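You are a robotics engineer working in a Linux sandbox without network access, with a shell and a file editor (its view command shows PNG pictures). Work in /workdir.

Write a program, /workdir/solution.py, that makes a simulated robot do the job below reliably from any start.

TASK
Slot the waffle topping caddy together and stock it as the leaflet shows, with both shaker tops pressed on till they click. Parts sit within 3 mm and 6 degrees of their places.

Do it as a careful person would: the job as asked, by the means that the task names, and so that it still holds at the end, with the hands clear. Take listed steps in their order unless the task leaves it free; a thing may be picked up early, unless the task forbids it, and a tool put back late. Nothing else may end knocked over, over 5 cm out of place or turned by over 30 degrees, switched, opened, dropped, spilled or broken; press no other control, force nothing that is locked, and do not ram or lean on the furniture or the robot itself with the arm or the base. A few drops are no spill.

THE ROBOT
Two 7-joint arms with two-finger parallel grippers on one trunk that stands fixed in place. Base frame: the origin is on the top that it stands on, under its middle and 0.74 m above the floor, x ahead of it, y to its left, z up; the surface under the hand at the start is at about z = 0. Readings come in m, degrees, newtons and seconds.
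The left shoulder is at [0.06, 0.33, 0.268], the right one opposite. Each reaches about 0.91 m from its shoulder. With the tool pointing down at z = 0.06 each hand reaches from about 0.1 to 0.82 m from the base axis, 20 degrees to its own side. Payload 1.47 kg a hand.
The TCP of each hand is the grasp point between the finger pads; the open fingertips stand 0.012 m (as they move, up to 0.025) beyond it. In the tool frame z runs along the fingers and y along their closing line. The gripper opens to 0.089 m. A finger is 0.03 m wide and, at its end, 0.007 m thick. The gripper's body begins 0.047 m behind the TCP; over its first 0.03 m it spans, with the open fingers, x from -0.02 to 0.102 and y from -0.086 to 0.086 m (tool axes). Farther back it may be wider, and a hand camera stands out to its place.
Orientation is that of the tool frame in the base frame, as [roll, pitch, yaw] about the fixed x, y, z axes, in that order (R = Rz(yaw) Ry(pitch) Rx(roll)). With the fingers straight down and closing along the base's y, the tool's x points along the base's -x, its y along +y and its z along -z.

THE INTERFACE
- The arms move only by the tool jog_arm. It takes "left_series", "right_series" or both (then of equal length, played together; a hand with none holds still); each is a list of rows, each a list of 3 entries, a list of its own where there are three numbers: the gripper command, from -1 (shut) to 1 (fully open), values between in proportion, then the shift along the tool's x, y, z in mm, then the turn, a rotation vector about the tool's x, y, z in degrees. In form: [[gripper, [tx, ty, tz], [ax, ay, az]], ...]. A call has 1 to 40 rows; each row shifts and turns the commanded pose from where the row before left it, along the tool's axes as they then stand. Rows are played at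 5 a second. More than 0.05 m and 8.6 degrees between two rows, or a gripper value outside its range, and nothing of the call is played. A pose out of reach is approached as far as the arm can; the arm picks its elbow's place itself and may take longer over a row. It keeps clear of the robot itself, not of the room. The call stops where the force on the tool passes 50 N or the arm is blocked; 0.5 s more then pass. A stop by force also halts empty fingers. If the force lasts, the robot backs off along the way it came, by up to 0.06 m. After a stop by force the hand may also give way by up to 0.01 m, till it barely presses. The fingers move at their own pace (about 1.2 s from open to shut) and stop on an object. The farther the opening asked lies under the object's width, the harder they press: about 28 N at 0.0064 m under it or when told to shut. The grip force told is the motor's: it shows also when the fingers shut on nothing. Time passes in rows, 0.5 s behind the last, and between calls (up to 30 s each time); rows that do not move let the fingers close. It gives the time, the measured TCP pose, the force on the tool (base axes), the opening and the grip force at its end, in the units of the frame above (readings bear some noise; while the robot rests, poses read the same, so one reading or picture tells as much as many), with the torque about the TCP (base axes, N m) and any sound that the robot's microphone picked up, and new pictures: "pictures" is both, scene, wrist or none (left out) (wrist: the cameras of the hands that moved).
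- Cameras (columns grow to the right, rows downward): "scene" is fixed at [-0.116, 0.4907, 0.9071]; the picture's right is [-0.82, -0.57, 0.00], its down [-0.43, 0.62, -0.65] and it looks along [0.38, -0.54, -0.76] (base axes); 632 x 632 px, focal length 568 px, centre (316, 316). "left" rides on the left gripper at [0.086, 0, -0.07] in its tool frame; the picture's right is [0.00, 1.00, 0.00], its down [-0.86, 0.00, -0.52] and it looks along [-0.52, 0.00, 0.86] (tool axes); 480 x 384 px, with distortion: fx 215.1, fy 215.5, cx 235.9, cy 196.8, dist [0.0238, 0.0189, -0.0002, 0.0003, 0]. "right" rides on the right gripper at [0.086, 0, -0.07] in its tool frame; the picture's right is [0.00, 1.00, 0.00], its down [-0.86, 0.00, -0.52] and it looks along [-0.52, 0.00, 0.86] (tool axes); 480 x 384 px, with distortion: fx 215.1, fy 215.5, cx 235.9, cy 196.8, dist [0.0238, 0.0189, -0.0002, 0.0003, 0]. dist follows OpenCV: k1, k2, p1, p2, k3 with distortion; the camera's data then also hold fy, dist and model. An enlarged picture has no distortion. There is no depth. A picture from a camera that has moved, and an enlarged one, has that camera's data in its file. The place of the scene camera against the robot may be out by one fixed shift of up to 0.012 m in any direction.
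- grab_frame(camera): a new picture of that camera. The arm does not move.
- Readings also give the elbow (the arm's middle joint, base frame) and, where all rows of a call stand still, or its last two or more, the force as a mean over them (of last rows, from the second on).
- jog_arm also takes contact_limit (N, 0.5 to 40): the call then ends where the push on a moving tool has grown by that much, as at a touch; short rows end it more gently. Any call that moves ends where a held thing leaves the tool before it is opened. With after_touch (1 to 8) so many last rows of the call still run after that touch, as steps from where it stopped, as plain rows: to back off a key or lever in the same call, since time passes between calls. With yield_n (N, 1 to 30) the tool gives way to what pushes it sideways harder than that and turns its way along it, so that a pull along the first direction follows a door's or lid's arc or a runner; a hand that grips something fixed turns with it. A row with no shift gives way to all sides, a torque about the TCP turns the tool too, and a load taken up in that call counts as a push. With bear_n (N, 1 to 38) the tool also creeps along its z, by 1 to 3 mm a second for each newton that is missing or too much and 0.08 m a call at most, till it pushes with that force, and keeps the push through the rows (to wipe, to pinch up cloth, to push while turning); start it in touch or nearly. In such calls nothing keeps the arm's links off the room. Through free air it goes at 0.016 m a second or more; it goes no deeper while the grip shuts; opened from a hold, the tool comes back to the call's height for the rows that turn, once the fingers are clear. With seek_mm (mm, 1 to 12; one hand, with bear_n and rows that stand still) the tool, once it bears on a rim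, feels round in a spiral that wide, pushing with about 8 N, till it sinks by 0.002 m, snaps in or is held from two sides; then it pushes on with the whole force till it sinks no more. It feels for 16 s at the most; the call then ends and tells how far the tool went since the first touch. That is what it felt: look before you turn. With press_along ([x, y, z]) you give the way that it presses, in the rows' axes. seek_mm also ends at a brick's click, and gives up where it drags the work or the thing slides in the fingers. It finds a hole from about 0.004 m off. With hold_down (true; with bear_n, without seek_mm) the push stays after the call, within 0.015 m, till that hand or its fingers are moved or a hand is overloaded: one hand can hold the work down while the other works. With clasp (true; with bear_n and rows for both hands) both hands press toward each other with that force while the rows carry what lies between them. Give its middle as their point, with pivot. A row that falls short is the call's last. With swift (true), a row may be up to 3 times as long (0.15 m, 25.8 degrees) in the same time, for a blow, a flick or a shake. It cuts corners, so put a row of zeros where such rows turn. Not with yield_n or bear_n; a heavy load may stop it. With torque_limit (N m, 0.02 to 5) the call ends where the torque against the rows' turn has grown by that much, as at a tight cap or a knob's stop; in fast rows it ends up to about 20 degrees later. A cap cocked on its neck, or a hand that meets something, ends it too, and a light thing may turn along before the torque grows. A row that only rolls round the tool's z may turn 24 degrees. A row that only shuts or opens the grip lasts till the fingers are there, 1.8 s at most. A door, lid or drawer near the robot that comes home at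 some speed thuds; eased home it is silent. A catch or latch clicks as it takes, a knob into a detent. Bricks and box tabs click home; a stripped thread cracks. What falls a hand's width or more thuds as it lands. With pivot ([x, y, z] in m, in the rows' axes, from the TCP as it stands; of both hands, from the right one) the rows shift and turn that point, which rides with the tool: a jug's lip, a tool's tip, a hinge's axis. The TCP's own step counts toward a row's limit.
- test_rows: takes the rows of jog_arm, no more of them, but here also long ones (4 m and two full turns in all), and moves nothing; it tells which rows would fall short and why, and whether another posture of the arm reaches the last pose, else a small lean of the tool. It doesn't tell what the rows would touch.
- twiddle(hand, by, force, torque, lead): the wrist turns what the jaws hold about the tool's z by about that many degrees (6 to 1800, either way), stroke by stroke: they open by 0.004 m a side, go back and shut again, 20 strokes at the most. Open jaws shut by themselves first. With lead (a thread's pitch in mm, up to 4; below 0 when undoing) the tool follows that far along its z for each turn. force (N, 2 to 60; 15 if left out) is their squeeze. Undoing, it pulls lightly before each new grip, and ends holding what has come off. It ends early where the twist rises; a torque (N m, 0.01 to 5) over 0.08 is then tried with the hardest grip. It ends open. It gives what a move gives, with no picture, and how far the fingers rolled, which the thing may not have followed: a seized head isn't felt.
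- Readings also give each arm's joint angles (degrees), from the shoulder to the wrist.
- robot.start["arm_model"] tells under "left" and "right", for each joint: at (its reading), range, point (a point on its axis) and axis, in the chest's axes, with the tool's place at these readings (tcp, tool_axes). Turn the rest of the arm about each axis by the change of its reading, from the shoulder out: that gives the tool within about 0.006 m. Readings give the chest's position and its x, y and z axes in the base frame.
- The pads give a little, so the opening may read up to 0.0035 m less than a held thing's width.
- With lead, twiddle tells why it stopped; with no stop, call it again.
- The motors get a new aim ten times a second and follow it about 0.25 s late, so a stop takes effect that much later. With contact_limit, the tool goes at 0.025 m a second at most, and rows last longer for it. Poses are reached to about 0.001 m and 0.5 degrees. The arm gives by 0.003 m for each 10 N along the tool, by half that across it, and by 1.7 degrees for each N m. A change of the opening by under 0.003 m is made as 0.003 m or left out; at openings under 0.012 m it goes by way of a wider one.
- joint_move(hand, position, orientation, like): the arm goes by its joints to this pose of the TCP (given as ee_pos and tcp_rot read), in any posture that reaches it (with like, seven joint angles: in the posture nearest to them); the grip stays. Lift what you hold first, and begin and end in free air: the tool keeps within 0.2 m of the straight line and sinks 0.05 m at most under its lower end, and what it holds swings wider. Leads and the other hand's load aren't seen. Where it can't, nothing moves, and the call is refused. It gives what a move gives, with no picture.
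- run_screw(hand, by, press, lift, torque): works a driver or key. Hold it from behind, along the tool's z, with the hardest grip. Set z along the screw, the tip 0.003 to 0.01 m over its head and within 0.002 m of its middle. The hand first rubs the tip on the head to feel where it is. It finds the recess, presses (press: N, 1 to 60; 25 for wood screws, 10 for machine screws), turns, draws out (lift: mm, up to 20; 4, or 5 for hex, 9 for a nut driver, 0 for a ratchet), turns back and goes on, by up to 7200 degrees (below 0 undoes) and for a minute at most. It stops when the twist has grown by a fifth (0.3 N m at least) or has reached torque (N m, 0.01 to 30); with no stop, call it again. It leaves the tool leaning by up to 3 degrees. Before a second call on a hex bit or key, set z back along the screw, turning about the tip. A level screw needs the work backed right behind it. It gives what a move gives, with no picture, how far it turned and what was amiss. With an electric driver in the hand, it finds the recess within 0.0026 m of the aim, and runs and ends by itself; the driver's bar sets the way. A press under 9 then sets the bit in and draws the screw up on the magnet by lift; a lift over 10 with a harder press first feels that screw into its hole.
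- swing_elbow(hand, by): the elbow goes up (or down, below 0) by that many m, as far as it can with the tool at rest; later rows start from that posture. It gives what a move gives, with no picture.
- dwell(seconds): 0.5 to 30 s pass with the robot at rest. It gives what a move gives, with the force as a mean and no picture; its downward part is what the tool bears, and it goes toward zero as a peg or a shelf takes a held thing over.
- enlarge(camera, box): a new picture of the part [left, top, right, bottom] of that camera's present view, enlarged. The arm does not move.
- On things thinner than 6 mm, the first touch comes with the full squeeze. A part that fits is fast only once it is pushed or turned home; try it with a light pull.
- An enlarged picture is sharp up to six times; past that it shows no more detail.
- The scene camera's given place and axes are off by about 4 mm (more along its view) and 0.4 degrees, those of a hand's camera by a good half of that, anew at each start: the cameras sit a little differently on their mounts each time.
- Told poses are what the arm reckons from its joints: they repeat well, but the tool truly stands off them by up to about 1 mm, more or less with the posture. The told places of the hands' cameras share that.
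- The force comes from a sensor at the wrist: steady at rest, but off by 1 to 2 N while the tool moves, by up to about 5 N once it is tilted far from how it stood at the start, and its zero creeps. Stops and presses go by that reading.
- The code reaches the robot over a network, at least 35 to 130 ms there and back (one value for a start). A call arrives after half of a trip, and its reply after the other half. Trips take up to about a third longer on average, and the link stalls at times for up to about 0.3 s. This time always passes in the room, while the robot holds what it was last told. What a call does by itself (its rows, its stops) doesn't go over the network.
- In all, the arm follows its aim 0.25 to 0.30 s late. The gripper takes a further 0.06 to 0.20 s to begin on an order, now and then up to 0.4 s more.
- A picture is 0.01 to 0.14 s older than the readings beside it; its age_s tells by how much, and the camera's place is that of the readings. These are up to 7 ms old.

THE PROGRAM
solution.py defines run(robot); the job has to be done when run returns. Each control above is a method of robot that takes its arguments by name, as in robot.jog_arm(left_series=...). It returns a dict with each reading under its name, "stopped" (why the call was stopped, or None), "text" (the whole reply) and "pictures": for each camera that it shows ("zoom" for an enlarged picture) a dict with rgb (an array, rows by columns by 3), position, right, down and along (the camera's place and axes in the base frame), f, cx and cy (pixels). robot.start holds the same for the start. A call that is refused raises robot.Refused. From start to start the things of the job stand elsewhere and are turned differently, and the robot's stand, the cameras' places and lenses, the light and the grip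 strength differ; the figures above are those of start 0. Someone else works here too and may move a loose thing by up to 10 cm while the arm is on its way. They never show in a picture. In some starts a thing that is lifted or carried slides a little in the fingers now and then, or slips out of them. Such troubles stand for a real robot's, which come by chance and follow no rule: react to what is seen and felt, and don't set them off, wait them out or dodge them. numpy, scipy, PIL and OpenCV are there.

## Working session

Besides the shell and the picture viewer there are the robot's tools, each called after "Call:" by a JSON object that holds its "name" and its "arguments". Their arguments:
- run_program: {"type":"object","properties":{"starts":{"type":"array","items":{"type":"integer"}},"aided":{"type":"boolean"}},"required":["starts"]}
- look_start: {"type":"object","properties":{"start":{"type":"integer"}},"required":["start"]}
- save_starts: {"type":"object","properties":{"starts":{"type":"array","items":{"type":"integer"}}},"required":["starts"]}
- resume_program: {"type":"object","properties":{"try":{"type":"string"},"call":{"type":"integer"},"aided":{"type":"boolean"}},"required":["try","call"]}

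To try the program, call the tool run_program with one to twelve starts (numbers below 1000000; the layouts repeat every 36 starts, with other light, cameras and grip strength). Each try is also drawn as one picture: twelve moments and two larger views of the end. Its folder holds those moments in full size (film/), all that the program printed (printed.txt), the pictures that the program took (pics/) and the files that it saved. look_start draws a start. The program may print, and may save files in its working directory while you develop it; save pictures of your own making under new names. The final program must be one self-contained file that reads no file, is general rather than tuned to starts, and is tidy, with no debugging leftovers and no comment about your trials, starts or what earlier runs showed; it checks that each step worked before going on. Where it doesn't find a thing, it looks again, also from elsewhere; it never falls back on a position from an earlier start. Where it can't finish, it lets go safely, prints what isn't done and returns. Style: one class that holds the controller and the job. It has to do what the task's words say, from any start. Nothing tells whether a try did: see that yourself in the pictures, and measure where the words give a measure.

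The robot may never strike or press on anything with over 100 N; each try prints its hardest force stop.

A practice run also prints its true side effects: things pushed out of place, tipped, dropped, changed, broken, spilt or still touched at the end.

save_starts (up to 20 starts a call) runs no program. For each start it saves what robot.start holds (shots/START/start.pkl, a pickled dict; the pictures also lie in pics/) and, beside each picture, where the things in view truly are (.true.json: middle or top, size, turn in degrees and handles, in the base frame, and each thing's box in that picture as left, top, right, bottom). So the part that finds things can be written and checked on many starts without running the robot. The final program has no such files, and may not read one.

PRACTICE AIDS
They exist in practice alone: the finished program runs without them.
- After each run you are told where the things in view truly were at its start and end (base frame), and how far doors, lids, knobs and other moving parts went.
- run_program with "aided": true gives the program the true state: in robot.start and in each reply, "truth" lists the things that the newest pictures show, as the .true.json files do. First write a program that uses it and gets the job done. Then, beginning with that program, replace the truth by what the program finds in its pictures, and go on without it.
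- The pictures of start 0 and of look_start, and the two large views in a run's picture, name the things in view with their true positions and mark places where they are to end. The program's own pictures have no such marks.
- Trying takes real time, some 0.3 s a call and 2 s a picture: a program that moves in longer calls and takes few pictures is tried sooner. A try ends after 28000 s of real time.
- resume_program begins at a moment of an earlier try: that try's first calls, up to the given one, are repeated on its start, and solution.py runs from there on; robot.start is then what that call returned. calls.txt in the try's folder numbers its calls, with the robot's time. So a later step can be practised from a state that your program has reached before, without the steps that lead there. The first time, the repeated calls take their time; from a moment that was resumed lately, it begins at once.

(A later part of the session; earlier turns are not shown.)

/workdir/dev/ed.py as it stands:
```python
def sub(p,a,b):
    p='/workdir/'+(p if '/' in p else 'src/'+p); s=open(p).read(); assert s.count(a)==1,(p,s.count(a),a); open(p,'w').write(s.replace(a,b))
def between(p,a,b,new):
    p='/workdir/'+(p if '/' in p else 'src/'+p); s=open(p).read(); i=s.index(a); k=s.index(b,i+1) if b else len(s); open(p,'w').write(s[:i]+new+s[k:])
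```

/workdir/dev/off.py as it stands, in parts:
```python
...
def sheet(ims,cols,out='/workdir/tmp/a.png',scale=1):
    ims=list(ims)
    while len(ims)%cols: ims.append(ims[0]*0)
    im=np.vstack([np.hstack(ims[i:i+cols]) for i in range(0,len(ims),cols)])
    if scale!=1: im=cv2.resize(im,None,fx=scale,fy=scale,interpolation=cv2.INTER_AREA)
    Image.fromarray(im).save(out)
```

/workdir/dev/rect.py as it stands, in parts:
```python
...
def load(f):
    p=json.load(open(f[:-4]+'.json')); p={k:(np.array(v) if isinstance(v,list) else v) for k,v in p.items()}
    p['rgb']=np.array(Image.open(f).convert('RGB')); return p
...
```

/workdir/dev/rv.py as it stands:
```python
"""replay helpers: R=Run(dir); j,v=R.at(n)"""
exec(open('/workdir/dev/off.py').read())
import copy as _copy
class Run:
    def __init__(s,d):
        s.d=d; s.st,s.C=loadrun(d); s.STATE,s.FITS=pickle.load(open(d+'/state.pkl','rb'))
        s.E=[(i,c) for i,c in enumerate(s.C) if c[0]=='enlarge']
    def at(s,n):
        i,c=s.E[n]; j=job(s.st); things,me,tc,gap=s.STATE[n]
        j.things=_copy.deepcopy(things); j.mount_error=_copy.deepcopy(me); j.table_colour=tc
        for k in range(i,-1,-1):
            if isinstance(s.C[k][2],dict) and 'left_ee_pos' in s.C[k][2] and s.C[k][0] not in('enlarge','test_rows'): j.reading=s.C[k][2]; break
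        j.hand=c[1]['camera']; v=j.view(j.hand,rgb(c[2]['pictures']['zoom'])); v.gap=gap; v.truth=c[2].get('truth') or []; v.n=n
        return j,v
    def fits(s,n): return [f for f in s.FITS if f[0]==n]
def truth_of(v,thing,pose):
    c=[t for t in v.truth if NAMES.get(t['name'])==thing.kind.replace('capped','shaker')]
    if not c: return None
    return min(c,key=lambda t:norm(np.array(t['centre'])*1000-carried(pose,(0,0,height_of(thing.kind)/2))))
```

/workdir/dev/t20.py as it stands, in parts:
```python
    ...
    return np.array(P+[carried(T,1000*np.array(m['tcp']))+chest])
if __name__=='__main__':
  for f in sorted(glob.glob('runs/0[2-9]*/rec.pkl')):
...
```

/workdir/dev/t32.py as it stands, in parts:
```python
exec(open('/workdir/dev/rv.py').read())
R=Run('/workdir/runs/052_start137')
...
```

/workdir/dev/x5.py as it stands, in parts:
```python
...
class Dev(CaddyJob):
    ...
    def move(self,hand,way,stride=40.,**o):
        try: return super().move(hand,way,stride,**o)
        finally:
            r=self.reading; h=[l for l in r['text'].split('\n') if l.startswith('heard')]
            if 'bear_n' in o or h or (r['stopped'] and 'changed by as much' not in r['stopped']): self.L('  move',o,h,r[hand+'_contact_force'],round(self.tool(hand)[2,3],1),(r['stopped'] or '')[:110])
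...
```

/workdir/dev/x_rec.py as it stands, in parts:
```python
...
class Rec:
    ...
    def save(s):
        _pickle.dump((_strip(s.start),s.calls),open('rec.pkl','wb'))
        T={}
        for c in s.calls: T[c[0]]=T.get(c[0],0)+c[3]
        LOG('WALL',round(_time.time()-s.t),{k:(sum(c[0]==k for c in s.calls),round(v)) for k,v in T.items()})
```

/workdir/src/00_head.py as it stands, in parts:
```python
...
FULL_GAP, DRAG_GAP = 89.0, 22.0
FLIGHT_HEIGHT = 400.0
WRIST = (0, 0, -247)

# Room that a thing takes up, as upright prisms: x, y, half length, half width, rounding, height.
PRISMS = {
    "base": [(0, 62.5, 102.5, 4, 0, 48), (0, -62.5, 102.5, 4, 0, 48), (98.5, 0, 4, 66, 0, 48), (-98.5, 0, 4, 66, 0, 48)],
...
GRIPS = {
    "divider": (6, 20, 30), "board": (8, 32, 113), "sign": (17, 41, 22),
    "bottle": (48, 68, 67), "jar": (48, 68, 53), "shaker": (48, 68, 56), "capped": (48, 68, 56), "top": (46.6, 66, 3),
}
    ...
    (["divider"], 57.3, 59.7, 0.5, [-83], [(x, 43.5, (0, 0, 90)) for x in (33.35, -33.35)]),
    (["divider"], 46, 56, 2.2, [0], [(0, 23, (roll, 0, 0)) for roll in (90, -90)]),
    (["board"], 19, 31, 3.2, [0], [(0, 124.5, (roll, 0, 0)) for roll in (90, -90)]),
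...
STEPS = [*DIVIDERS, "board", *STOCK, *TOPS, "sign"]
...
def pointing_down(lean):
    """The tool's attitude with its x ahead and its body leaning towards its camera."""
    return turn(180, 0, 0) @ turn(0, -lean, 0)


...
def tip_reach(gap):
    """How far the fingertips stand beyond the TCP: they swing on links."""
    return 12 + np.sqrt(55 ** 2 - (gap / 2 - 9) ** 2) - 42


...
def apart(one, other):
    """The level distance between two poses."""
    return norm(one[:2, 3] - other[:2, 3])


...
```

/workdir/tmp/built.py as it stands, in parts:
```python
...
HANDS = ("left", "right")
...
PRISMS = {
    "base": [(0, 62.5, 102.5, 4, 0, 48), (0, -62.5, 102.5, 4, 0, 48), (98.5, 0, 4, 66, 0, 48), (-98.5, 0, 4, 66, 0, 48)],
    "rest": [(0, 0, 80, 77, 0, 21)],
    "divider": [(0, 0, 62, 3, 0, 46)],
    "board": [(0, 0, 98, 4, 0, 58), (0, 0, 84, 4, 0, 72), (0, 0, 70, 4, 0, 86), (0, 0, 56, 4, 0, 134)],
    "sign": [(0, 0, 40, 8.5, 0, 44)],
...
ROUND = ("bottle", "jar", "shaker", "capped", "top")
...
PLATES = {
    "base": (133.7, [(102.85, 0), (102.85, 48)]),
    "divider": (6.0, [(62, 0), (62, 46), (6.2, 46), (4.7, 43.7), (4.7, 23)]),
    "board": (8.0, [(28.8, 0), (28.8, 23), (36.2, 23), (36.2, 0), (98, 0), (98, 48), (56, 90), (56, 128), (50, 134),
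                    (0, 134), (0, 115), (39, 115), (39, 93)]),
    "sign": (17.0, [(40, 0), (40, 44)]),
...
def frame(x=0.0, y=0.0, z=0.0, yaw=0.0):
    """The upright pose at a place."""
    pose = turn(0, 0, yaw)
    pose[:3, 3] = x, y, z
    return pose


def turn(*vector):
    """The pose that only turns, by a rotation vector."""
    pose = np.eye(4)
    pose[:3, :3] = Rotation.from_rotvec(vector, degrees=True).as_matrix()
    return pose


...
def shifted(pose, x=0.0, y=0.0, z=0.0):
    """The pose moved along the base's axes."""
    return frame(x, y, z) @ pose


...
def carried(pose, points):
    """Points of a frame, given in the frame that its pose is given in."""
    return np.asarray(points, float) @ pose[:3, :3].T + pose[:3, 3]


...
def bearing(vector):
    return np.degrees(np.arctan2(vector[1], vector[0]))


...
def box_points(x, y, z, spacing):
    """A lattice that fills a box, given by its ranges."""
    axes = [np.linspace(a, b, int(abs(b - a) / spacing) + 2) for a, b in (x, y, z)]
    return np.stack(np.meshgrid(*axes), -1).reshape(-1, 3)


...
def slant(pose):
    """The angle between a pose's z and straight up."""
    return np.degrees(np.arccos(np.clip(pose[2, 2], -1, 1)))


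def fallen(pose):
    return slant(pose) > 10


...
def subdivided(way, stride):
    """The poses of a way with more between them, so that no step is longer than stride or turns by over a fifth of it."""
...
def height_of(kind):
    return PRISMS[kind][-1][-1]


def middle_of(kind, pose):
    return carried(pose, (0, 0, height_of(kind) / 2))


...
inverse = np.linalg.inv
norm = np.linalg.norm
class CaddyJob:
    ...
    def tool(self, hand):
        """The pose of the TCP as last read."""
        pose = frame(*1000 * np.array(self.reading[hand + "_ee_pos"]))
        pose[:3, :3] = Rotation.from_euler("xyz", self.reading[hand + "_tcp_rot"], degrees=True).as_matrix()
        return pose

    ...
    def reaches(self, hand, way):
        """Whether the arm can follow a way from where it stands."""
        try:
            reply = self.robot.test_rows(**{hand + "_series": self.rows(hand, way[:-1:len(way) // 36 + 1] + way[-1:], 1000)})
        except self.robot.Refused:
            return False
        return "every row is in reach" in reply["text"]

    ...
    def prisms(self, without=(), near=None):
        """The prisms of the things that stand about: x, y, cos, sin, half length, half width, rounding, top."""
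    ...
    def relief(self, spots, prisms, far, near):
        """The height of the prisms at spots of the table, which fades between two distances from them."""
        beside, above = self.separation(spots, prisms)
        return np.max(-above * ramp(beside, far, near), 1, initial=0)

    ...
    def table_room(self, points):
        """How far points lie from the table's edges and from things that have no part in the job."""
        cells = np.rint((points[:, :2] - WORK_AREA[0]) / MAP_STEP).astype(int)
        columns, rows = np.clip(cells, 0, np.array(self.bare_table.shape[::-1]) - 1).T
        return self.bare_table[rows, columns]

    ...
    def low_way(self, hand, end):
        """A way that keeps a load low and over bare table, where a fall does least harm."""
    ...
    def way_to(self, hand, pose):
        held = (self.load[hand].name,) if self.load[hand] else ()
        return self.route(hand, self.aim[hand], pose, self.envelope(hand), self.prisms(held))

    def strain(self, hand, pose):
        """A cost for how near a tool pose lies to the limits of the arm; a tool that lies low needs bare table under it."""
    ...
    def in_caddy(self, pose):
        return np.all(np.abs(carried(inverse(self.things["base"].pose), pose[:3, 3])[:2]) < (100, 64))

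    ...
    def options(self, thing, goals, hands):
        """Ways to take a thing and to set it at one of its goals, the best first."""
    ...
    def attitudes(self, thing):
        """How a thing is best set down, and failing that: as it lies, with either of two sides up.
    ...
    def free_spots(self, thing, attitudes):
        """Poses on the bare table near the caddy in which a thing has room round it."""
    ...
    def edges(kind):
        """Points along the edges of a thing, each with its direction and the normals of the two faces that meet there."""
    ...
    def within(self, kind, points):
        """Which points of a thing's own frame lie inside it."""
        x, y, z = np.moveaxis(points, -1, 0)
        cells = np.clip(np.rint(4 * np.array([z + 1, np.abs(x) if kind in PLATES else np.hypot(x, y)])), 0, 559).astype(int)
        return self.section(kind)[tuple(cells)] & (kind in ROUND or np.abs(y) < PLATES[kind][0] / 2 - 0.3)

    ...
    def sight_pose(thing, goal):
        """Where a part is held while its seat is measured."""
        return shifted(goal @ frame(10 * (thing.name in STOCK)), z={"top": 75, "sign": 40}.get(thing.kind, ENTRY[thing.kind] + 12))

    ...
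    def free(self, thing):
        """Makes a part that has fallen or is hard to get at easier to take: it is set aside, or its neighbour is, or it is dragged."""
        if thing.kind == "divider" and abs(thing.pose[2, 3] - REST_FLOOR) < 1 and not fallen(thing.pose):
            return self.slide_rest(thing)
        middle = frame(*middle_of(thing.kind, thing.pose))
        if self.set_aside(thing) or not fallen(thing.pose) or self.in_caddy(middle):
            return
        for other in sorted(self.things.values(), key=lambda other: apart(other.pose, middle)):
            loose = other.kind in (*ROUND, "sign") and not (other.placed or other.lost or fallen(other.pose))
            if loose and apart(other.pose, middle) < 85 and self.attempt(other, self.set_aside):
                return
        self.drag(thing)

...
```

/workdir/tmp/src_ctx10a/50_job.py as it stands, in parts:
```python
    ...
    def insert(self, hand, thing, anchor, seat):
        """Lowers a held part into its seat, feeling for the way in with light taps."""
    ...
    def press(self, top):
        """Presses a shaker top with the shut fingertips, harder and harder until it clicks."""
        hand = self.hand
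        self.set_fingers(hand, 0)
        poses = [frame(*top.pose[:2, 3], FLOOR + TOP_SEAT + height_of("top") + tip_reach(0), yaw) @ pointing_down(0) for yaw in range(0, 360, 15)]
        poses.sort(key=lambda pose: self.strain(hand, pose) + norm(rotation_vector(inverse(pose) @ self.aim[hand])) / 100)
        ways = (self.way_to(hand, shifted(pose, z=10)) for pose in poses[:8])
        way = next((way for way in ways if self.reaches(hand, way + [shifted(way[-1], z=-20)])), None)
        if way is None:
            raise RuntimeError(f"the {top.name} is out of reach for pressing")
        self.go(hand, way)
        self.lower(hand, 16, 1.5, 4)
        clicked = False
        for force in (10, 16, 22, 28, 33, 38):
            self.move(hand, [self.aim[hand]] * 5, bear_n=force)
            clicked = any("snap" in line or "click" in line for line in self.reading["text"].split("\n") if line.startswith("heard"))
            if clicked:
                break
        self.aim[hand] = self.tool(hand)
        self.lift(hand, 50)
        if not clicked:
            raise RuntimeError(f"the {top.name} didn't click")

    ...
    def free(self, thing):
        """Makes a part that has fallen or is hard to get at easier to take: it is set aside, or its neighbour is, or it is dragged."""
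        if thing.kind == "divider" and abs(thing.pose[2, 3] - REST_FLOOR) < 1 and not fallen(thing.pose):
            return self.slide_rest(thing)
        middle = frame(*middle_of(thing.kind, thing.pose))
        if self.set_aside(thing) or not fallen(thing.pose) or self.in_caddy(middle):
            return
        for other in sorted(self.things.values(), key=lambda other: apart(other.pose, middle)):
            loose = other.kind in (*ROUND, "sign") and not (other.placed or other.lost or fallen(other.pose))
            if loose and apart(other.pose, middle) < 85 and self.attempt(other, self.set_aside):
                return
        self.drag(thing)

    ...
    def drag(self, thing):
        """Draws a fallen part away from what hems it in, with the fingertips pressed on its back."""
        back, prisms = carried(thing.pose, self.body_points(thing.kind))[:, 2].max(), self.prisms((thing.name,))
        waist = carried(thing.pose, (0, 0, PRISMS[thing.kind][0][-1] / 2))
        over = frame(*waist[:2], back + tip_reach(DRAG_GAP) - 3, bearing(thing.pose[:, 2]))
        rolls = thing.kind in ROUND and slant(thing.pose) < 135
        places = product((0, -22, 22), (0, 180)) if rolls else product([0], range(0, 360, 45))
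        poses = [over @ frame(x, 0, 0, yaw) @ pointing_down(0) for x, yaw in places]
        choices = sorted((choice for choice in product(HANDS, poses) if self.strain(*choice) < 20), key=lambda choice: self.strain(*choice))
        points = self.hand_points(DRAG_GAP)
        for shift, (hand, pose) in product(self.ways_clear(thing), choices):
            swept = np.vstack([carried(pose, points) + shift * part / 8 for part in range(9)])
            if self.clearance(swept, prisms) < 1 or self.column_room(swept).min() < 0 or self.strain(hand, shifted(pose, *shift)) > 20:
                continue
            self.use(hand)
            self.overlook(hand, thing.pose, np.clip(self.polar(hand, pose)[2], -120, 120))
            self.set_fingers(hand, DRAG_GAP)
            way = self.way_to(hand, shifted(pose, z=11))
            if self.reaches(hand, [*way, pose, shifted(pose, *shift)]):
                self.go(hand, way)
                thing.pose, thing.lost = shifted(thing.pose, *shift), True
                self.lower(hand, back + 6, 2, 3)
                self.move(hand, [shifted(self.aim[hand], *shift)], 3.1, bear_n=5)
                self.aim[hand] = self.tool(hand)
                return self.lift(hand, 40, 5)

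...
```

```bash
cd /workdir; cat > dev/mc.py <<'E'
"""mc.py NAME N [seed]: offline share of dead ends for a part that lies somewhere along its way"""
exec(open('/workdir/dev/rv.py').read())
from scipy.optimize import linprog
from multiprocessing import Pool
import time,collections
class Feasible(Exception): pass
def setup(d,name):
    R=Run(d); n=next(f[0] for f in R.FITS if f[1]==name and f[3][4]); j,v=R.at(n); _,j.bare_table=pickle.load(open(d+'/ex.pkl','rb'))
    th=j.things[name]; h=j.hand; j.calibrated=list(HANDS); j.aim[h]=j.tool(h); j.load[h]=th
    if fallen(th.pose): raise ValueError
    g=inverse(th.pose)@j.tool(h); up=shifted(j.aim[h],z=25); j.aim[h]=up
    W=j.low_way(h,j.sight_pose(th,th.held.goal)@g); j.load[h]=None
    return j,th,[p@inverse(g) for p in subdivided([up,*W],35)]
def rest_pose(j,th,p,rng):
    k=th.kind; pr=j.prisms((th.name,)); H=height_of(k)
    if k in ROUND: yaw=rng.uniform(0,360); c=p[:2,3]+rng.normal(0,55,2); half=(22,H/2); t=24
    else:
        yaw=bearing(p[:,0])+rng.normal(0,15)+180*rng.integers(2); half=(PRISMS[k][0][2],H/2); t=PLATES[k][0]/2
        c=carried(frame(*p[:2,3],0,yaw),(rng.normal(0,15),-H/2+rng.normal(0,12),0))[:2]
    F=frame(*c,0,yaw); G=box_points((-half[0],half[0]),(-half[1],half[1]),(0,0),4)[::2]
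    if k not in ROUND: G=G[j.within(k,np.c_[G[:,0],0*G[:,0],H/2-G[:,1]])]
    z=j.relief(carried(F,G),pr,0.5,0)
    if z.max()>(1 if k in ROUND else 56) or j.table_room(carried(F,G)).min()<=0: return None
    a,b,z0=linprog([0,0,1],-np.c_[G[:,:2],np.ones(len(G))],-z,bounds=[(None,None)]*3).x
    if np.hypot(a,b)>1.2: return None
    n=np.array([-a,-b,1]); n/=norm(n); ax=np.cross((0,0,1),n); R=turn(*ax/(norm(ax)+1e-9)*np.degrees(np.arccos(n[2])))
    return F@frame(z=z0)@R@frame(z=t)@turn(90,0,0)@frame(z=-H/2)
def verdict(j,th):
    for i,A in enumerate(j.attitudes(th)):
        S=j.free_spots(th,A)[::3]; O=j.options(th,S,HANDS)
        if O and O[0].cost<200: return 'lay' if fallen(O[0].goal) else 'stand'
    middle=frame(*middle_of(th.kind,th.pose))
    j.set_aside=lambda t:False
    def att(o,a):
        if j.options(o,j.free_spots(o,[frame()]),HANDS): raise Feasible('neighbour')
    j.attempt=att
    j.use=j.overlook=j.set_fingers=lambda *a:None; j.reaches=lambda *a:True; j.way_to=lambda *a:[]
    def go(*a): raise Feasible('drag')
    j.go=go
    try: j.free(th)
    except Feasible as e: return str(e)
    return 'DEAD caddy' if j.in_caddy(middle) else 'DEAD'
def one(a):
    d,name,N,seed=a; rng=np.random.default_rng(seed+int(d.split('start')[1])); out=[]
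    try: j,th,P=setup(d,name)
    except (StopIteration,ValueError,FileNotFoundError): return []
    for _ in range(N*6):
        p=rest_pose(j,th,P[rng.integers(len(P))],rng)
        if p is None or len(out)>=N: continue
        th.pose=p; th.tried=[]; out.append((d,name,p,verdict(j,th)))
    return out
def again(o):
    j,th,P=setup(o[0],o[1]); th.pose=o[2]; th.tried=[]; return (*o[:3],verdict(j,th))
def pic(o):
    j,th,P=setup(o[0],o[1]); c=middle_of(th.kind,o[2]); y,x=np.mgrid[-150:150,-150:150]*1.3
    z=j.relief(np.c_[x.ravel()+c[0],-y.ravel()+c[1],0*x.ravel()],j.prisms((th.name,)),1,0).reshape(x.shape)
    im=np.dstack([np.clip(30+z*1.6,0,255)]*3).astype(np.uint8)
    for q in carried(o[2],j.edges(th.kind)[:,0]): cv2.circle(im,(int((q[0]-c[0])/1.3+150),int(-(q[1]-c[1])/1.3+150)),1,(255,int(min(q[2]*5,255)),0),-1)
    return cv2.putText(im,f'{o[0][-3:]} {o[3]} s{slant(o[2]):.0f} z{c[2]:.0f}',(3,12),0,.45,(0,255,255),1)
if __name__=='__main__':
    name=sys.argv[1]; f='/workdir/tmp/mc_'+name.replace(' ','_')+'.pkl'
    with Pool(2) as Pl:
        if sys.argv[2]=='again':
            O=Pl.map(again,[o for o in pickle.load(open(f,'rb')) if 'DEAD' in o[3]])
        else:
            D=sorted(glob.glob('/workdir/runs/03[89]*')+glob.glob('/workdir/runs/05[23]*')); D=list({int(d.split('start')[1])%36:d for d in D}.values())
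            O=sum(Pl.map(one,[(d,name,int(sys.argv[2]),0) for d in D]),[]); pickle.dump(O,open(f,'wb'))
        print(name,collections.Counter(o[3] for o in O))
        B=[o for o in O if 'DEAD' in o[3]][:24]
        if B: sheet(Pl.map(pic,B),6,'/workdir/tmp/mc_'+name.replace(' ','_')+'.png')
E
export OMP_NUM_THREADS=1 OPENBLAS_NUM_THREADS=1; time python dev/mc.py "second divider" 3
```

```text
second divider Counter({'stand': 38, 'lay': 22, 'drag': 3})
real	0m25.528s
user	0m41.221s
sys	0m5.659s
```

```bash
cd /workdir; export OMP_NUM_THREADS=1 OPENBLAS_NUM_THREADS=1; time python dev/mc.py "second divider" 14; time python dev/mc.py "first divider" 8;  time python dev/mc.py "board" 8
```

```text
second divider Counter({'stand': 192, 'lay': 72, 'drag': 19, 'neighbour': 5, 'DEAD caddy': 4, 'DEAD': 2})
first divider Counter({'stand': 84, 'lay': 61, 'drag': 22, 'DEAD caddy': 7, 'DEAD': 1, 'neighbour': 1})
board Counter({'stand': 154, 'drag': 12, 'DEAD caddy': 1, 'lay': 1})
real	1m43.837s
user	2m59.509s
sys	0m22.613s

real	1m6.860s
user	2m2.285s
sys	0m7.931s

real	0m41.514s
user	1m14.978s
sys	0m5.247s
```

```bash
cd /workdir; python -c "
from PIL import Image; import numpy as np
Image.fromarray(np.vstack([np.array(Image.open(f'tmp/mc_{n}.png')) for n in ('second_divider','first_divider','board')])).resize((1440,960)).save('tmp/a.png')"
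```

```text
(no output)
```

View /workdir/tmp/a.png

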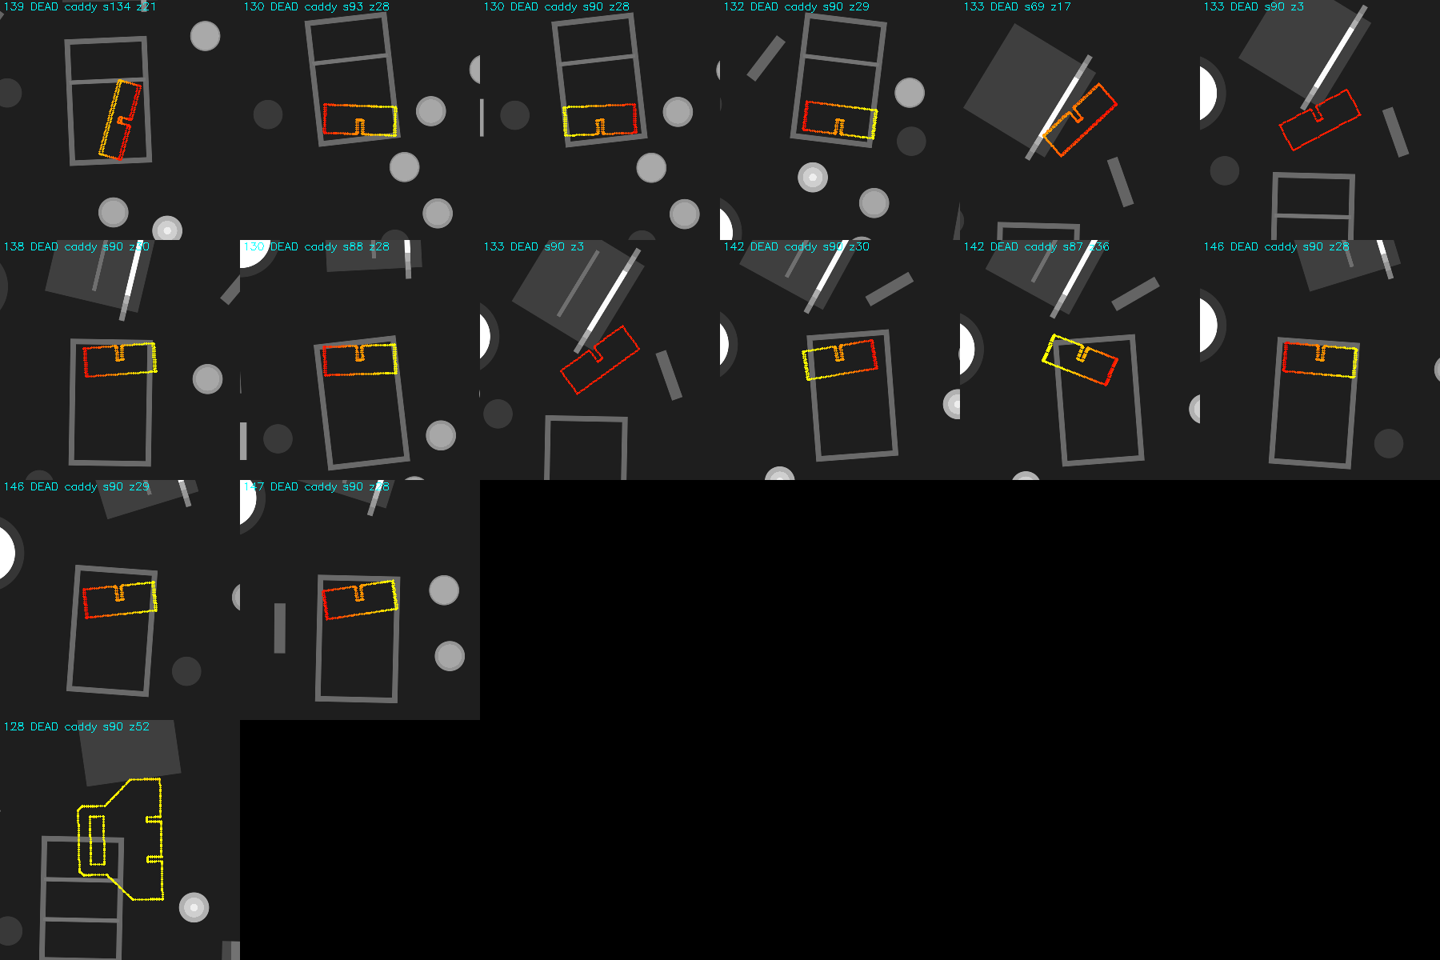

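```bash
cd /workdir; python - <<'E'
import sys; sys.path.insert(0,'dev')
from ed import *
sub('src/00_head.py','''[0], [(0, 23, (roll, 0, 0)) for roll in (90, -90)]),''','''[0], [(x, 23, (roll, 0, 0)) for x in (0, 48, -48) for roll in (90, -90)]),''')
sub('src/50_job.py','''        over = frame(*waist[:2], back + tip_reach(DRAG_GAP) - 3, bearing(thing.pose[:, 2]))
''','''        over = frame(*waist[:2], back - 3, bearing(thing.pose[:, 2]))
''')
sub('src/50_job.py','''        places = product((0, -22, 22), (0, 180)) if rolls else product([0], range(0, 360, 45))
        poses = [over @ frame(x, 0, 0, yaw) @ pointing_down(0) for x, yaw in places]
        choices = sorted((choice for choice in product(HANDS, poses) if self.strain(*choice) < 20), key=lambda choice: self.strain(*choice))
''','''        places = product((0, -22, 22), (0, 180), [0]) if rolls else product([0], range(0, 360, 45), (0, 16))
        poses = [over @ frame(x, 0, lean / 4, yaw) @ pointing_down(lean) @ frame(z=-tip_reach(DRAG_GAP)) for x, yaw, lean in places]
        choices = [choice for choice in product(HANDS, poses) if self.strain(*choice) < 20]
        choices.sort(key=lambda choice: self.strain(*choice) - slant(choice[1]))
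''')
E
cat > /tmp/t.py <<'E'
__name__='x'
exec(open('/workdir/dev/mc.py').read())
d='/workdir/runs/053_start147'; j,th,P=setup(d,'second divider'); EX,_=pickle.load(open(d+'/ex.pkl','rb'))
for s in (0,20,40,80):
    j,th,P=setup(d,'second divider'); th.pose=shifted(EX[0][4],*-s*j.things['board'].pose[:3,0]*np.sign(-j.things['board'].pose[1,0])); th.tried=[]; print(s,verdict(j,th))
E
export OMP_NUM_THREADS=1 OPENBLAS_NUM_THREADS=1; python /tmp/t.py; for n in "second divider" "first divider" board; do python dev/mc.py "$n" again; done; for n in sign "caramel bottle" "cinnamon shaker"; do python dev/mc.py "$n" 6; done
```

```text
second divider Counter({'DEAD caddy': 3, 'lay': 2, 'drag': 1})
first divider Counter({'lay': 6, 'DEAD caddy': 2})
board Counter({'DEAD caddy': 1})
sign Counter({'stand': 69, 'drag': 32, 'lay': 16, 'DEAD caddy': 1})
caramel bottle Counter({'stand': 120, 'lay': 4, 'neighbour': 2})
cinnamon shaker Counter({'stand': 112, 'lay': 12, 'drag': 2})Traceback (most recent call last):
  File "/tmp/t.py", line 3, in <module>
    d='/workdir/runs/053_start147'; j,th,P=setup(d,'second divider'); EX,_=pickle.load(open(d+'/ex.pkl','rb'))
                                           ~~~~~^^^^^^^^^^^^^^^^^^^^
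  File "<string>", line 8, in setup
StopIteration
```

```bash
cd /workdir; python - <<'E'
import sys; sys.path.insert(0,'dev')
from ed import *
sub('dev/mc.py','up=shifted(j.aim[h],z=25)','up=shifted(th.origin@g,z=25)')
E
cat > /tmp/t.py <<'E'
__name__='x'
exec(open('/workdir/dev/mc.py').read())
d='/workdir/runs/053_start147'; R=Run(d)
for s in (0,20,40,80):
    j,v=R.at(max(R.STATE)); EX,j.bare_table=pickle.load(open(d+'/ex.pkl','rb')); th=j.things['second divider']; th.lost=False
    th.pose=shifted(EX[0][4],*-s*j.things['board'].pose[:3,0]*np.sign(-j.things['board'].pose[1,0])); th.tried=[]; print(s,middle_of('divider',th.pose),verdict(j,th))
E
export OMP_NUM_THREADS=1 OPENBLAS_NUM_THREADS=1; python /tmp/t.py; for n in "second divider" "first divider" board; do python dev/mc.py "$n" 12; done;  python -c "
from PIL import Image; import numpy as np
im=Image.fromarray(np.vstack([np.array(Image.open(f'tmp/mc_{n}.png')) for n in ('second_divider','first_divider','board')])); im.resize((1440,im.size[1]*4//5)).save('tmp/a.png')"
```

```text
0 [267.07 333.74  23.66] lay
20 [273.13 352.79  23.66] drag
40 [279.2  371.85  23.66] drag
80 [291.33 409.97  23.66] drag
second divider Counter({'stand': 134, 'lay': 91, 'drag': 23, 'DEAD caddy': 3, 'neighbour': 1})
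first divider Counter({'stand': 123, 'lay': 103, 'drag': 38})
board Counter({'stand': 223, 'drag': 24, 'lay': 3, 'DEAD caddy': 1, 'neighbour': 1})
```

View /workdir/tmp/a.png

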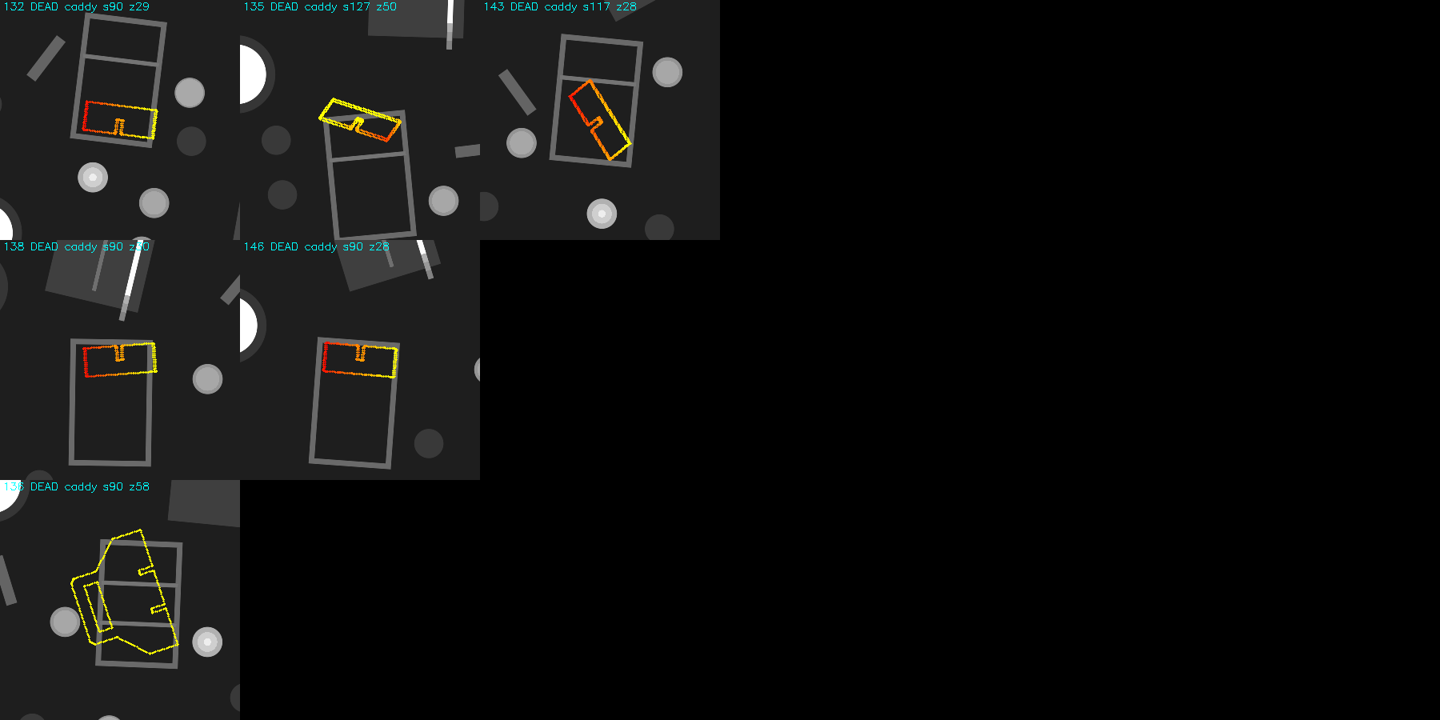

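```bash
cd /workdir; python - <<'E'
import sys; sys.path.insert(0,'dev')
from ed import *
sub('src/50_job.py','''or not fallen(thing.pose) or self.in_caddy(middle):''','''or not fallen(thing.pose) or self.in_caddy(middle) and thing.colour != "wood":''')
sub('src/50_job.py','''            self.move(hand, [self.aim[hand]] * 5, bear_n=force)
''','''            sideways = ARM_GIVE * np.array(self.reading[hand + "_contact_force"][:2])
            self.move(hand, [shifted(self.aim[hand], *sideways)] * 5, bear_n=force)
''')
sub('src/50_job.py','''harder and harder until it clicks."""''','''harder and harder until it clicks, and gives way to side forces."""''')
sub('src/00_head.py','''WRIST = (0, 0, -247)
''','''WRIST = (0, 0, -247)
# How far the arm gives across the tool for each newton.
ARM_GIVE = 0.15
''')
E
export OMP_NUM_THREADS=1 OPENBLAS_NUM_THREADS=1; for n in "second divider" board; do python dev/mc.py "$n" again; done
cat > dev/x11.py <<'E'
class Drop(Dev):
    """practice drops of some parts at random places of their way; the job ends after LAST"""
    todo=[]
    def carry(self,hand,pose):
        th=self.load[hand]
        if th.name not in self.todo: return super().carry(hand,pose)
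        self.todo.remove(th.name); rng=self.rng
        way=self.low_way(hand,pose) if apart(pose,self.aim[hand])>40 else None
        if not way or not self.reaches(hand,way): way=self.way_to(hand,pose)
        rows=self.rows(hand,way,35); k=int(len(rows)*rng.uniform(*SPAN.get(th.name,(.1,1))))
        rows=rows[:k+2]
        for r in rows[-3:]: r[0]=min(2*(GRIPS[th.kind][0]+14)/89-1,1)
        if len(rows)>40: self.robot.jog_arm(**{hand+'_series':rows[:-40]})
        b=self.tool(hand); self.reading=self.robot.jog_arm(**{hand+'_series':rows[-40:]})
        self.aim[hand]=self.tool(hand); self.opening[hand]=GRIPS[th.kind][0]+14; self.load[hand]=None; th.pose=self.tool(hand)@inverse(b)@th.pose
        th.lost=True; raise RuntimeError(f'DROPPED {th.name}')
    def make_room(self):
        super().make_room()
        self.rng=np.random.default_rng(SEED+int(abs(self.robot.start['right_ee_pos'][1])*1e4)+int(self.robot.start['pictures']['scene']['f']*100))
        self.todo=list(PARTS); del STEPS[STEPS.index(LAST)+1:]
SEED=5; PARTS=['first divider','second divider','board']; LAST='board'; SPAN={'second divider':(.1,.5)}
Dev=Drop
E
python dev/build.py x_rec.py x_aid.py x5.py x11.py
```

```text
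second divider Counter({'drag': 3})
board Counter({'drag': 1})
1952 lines
```

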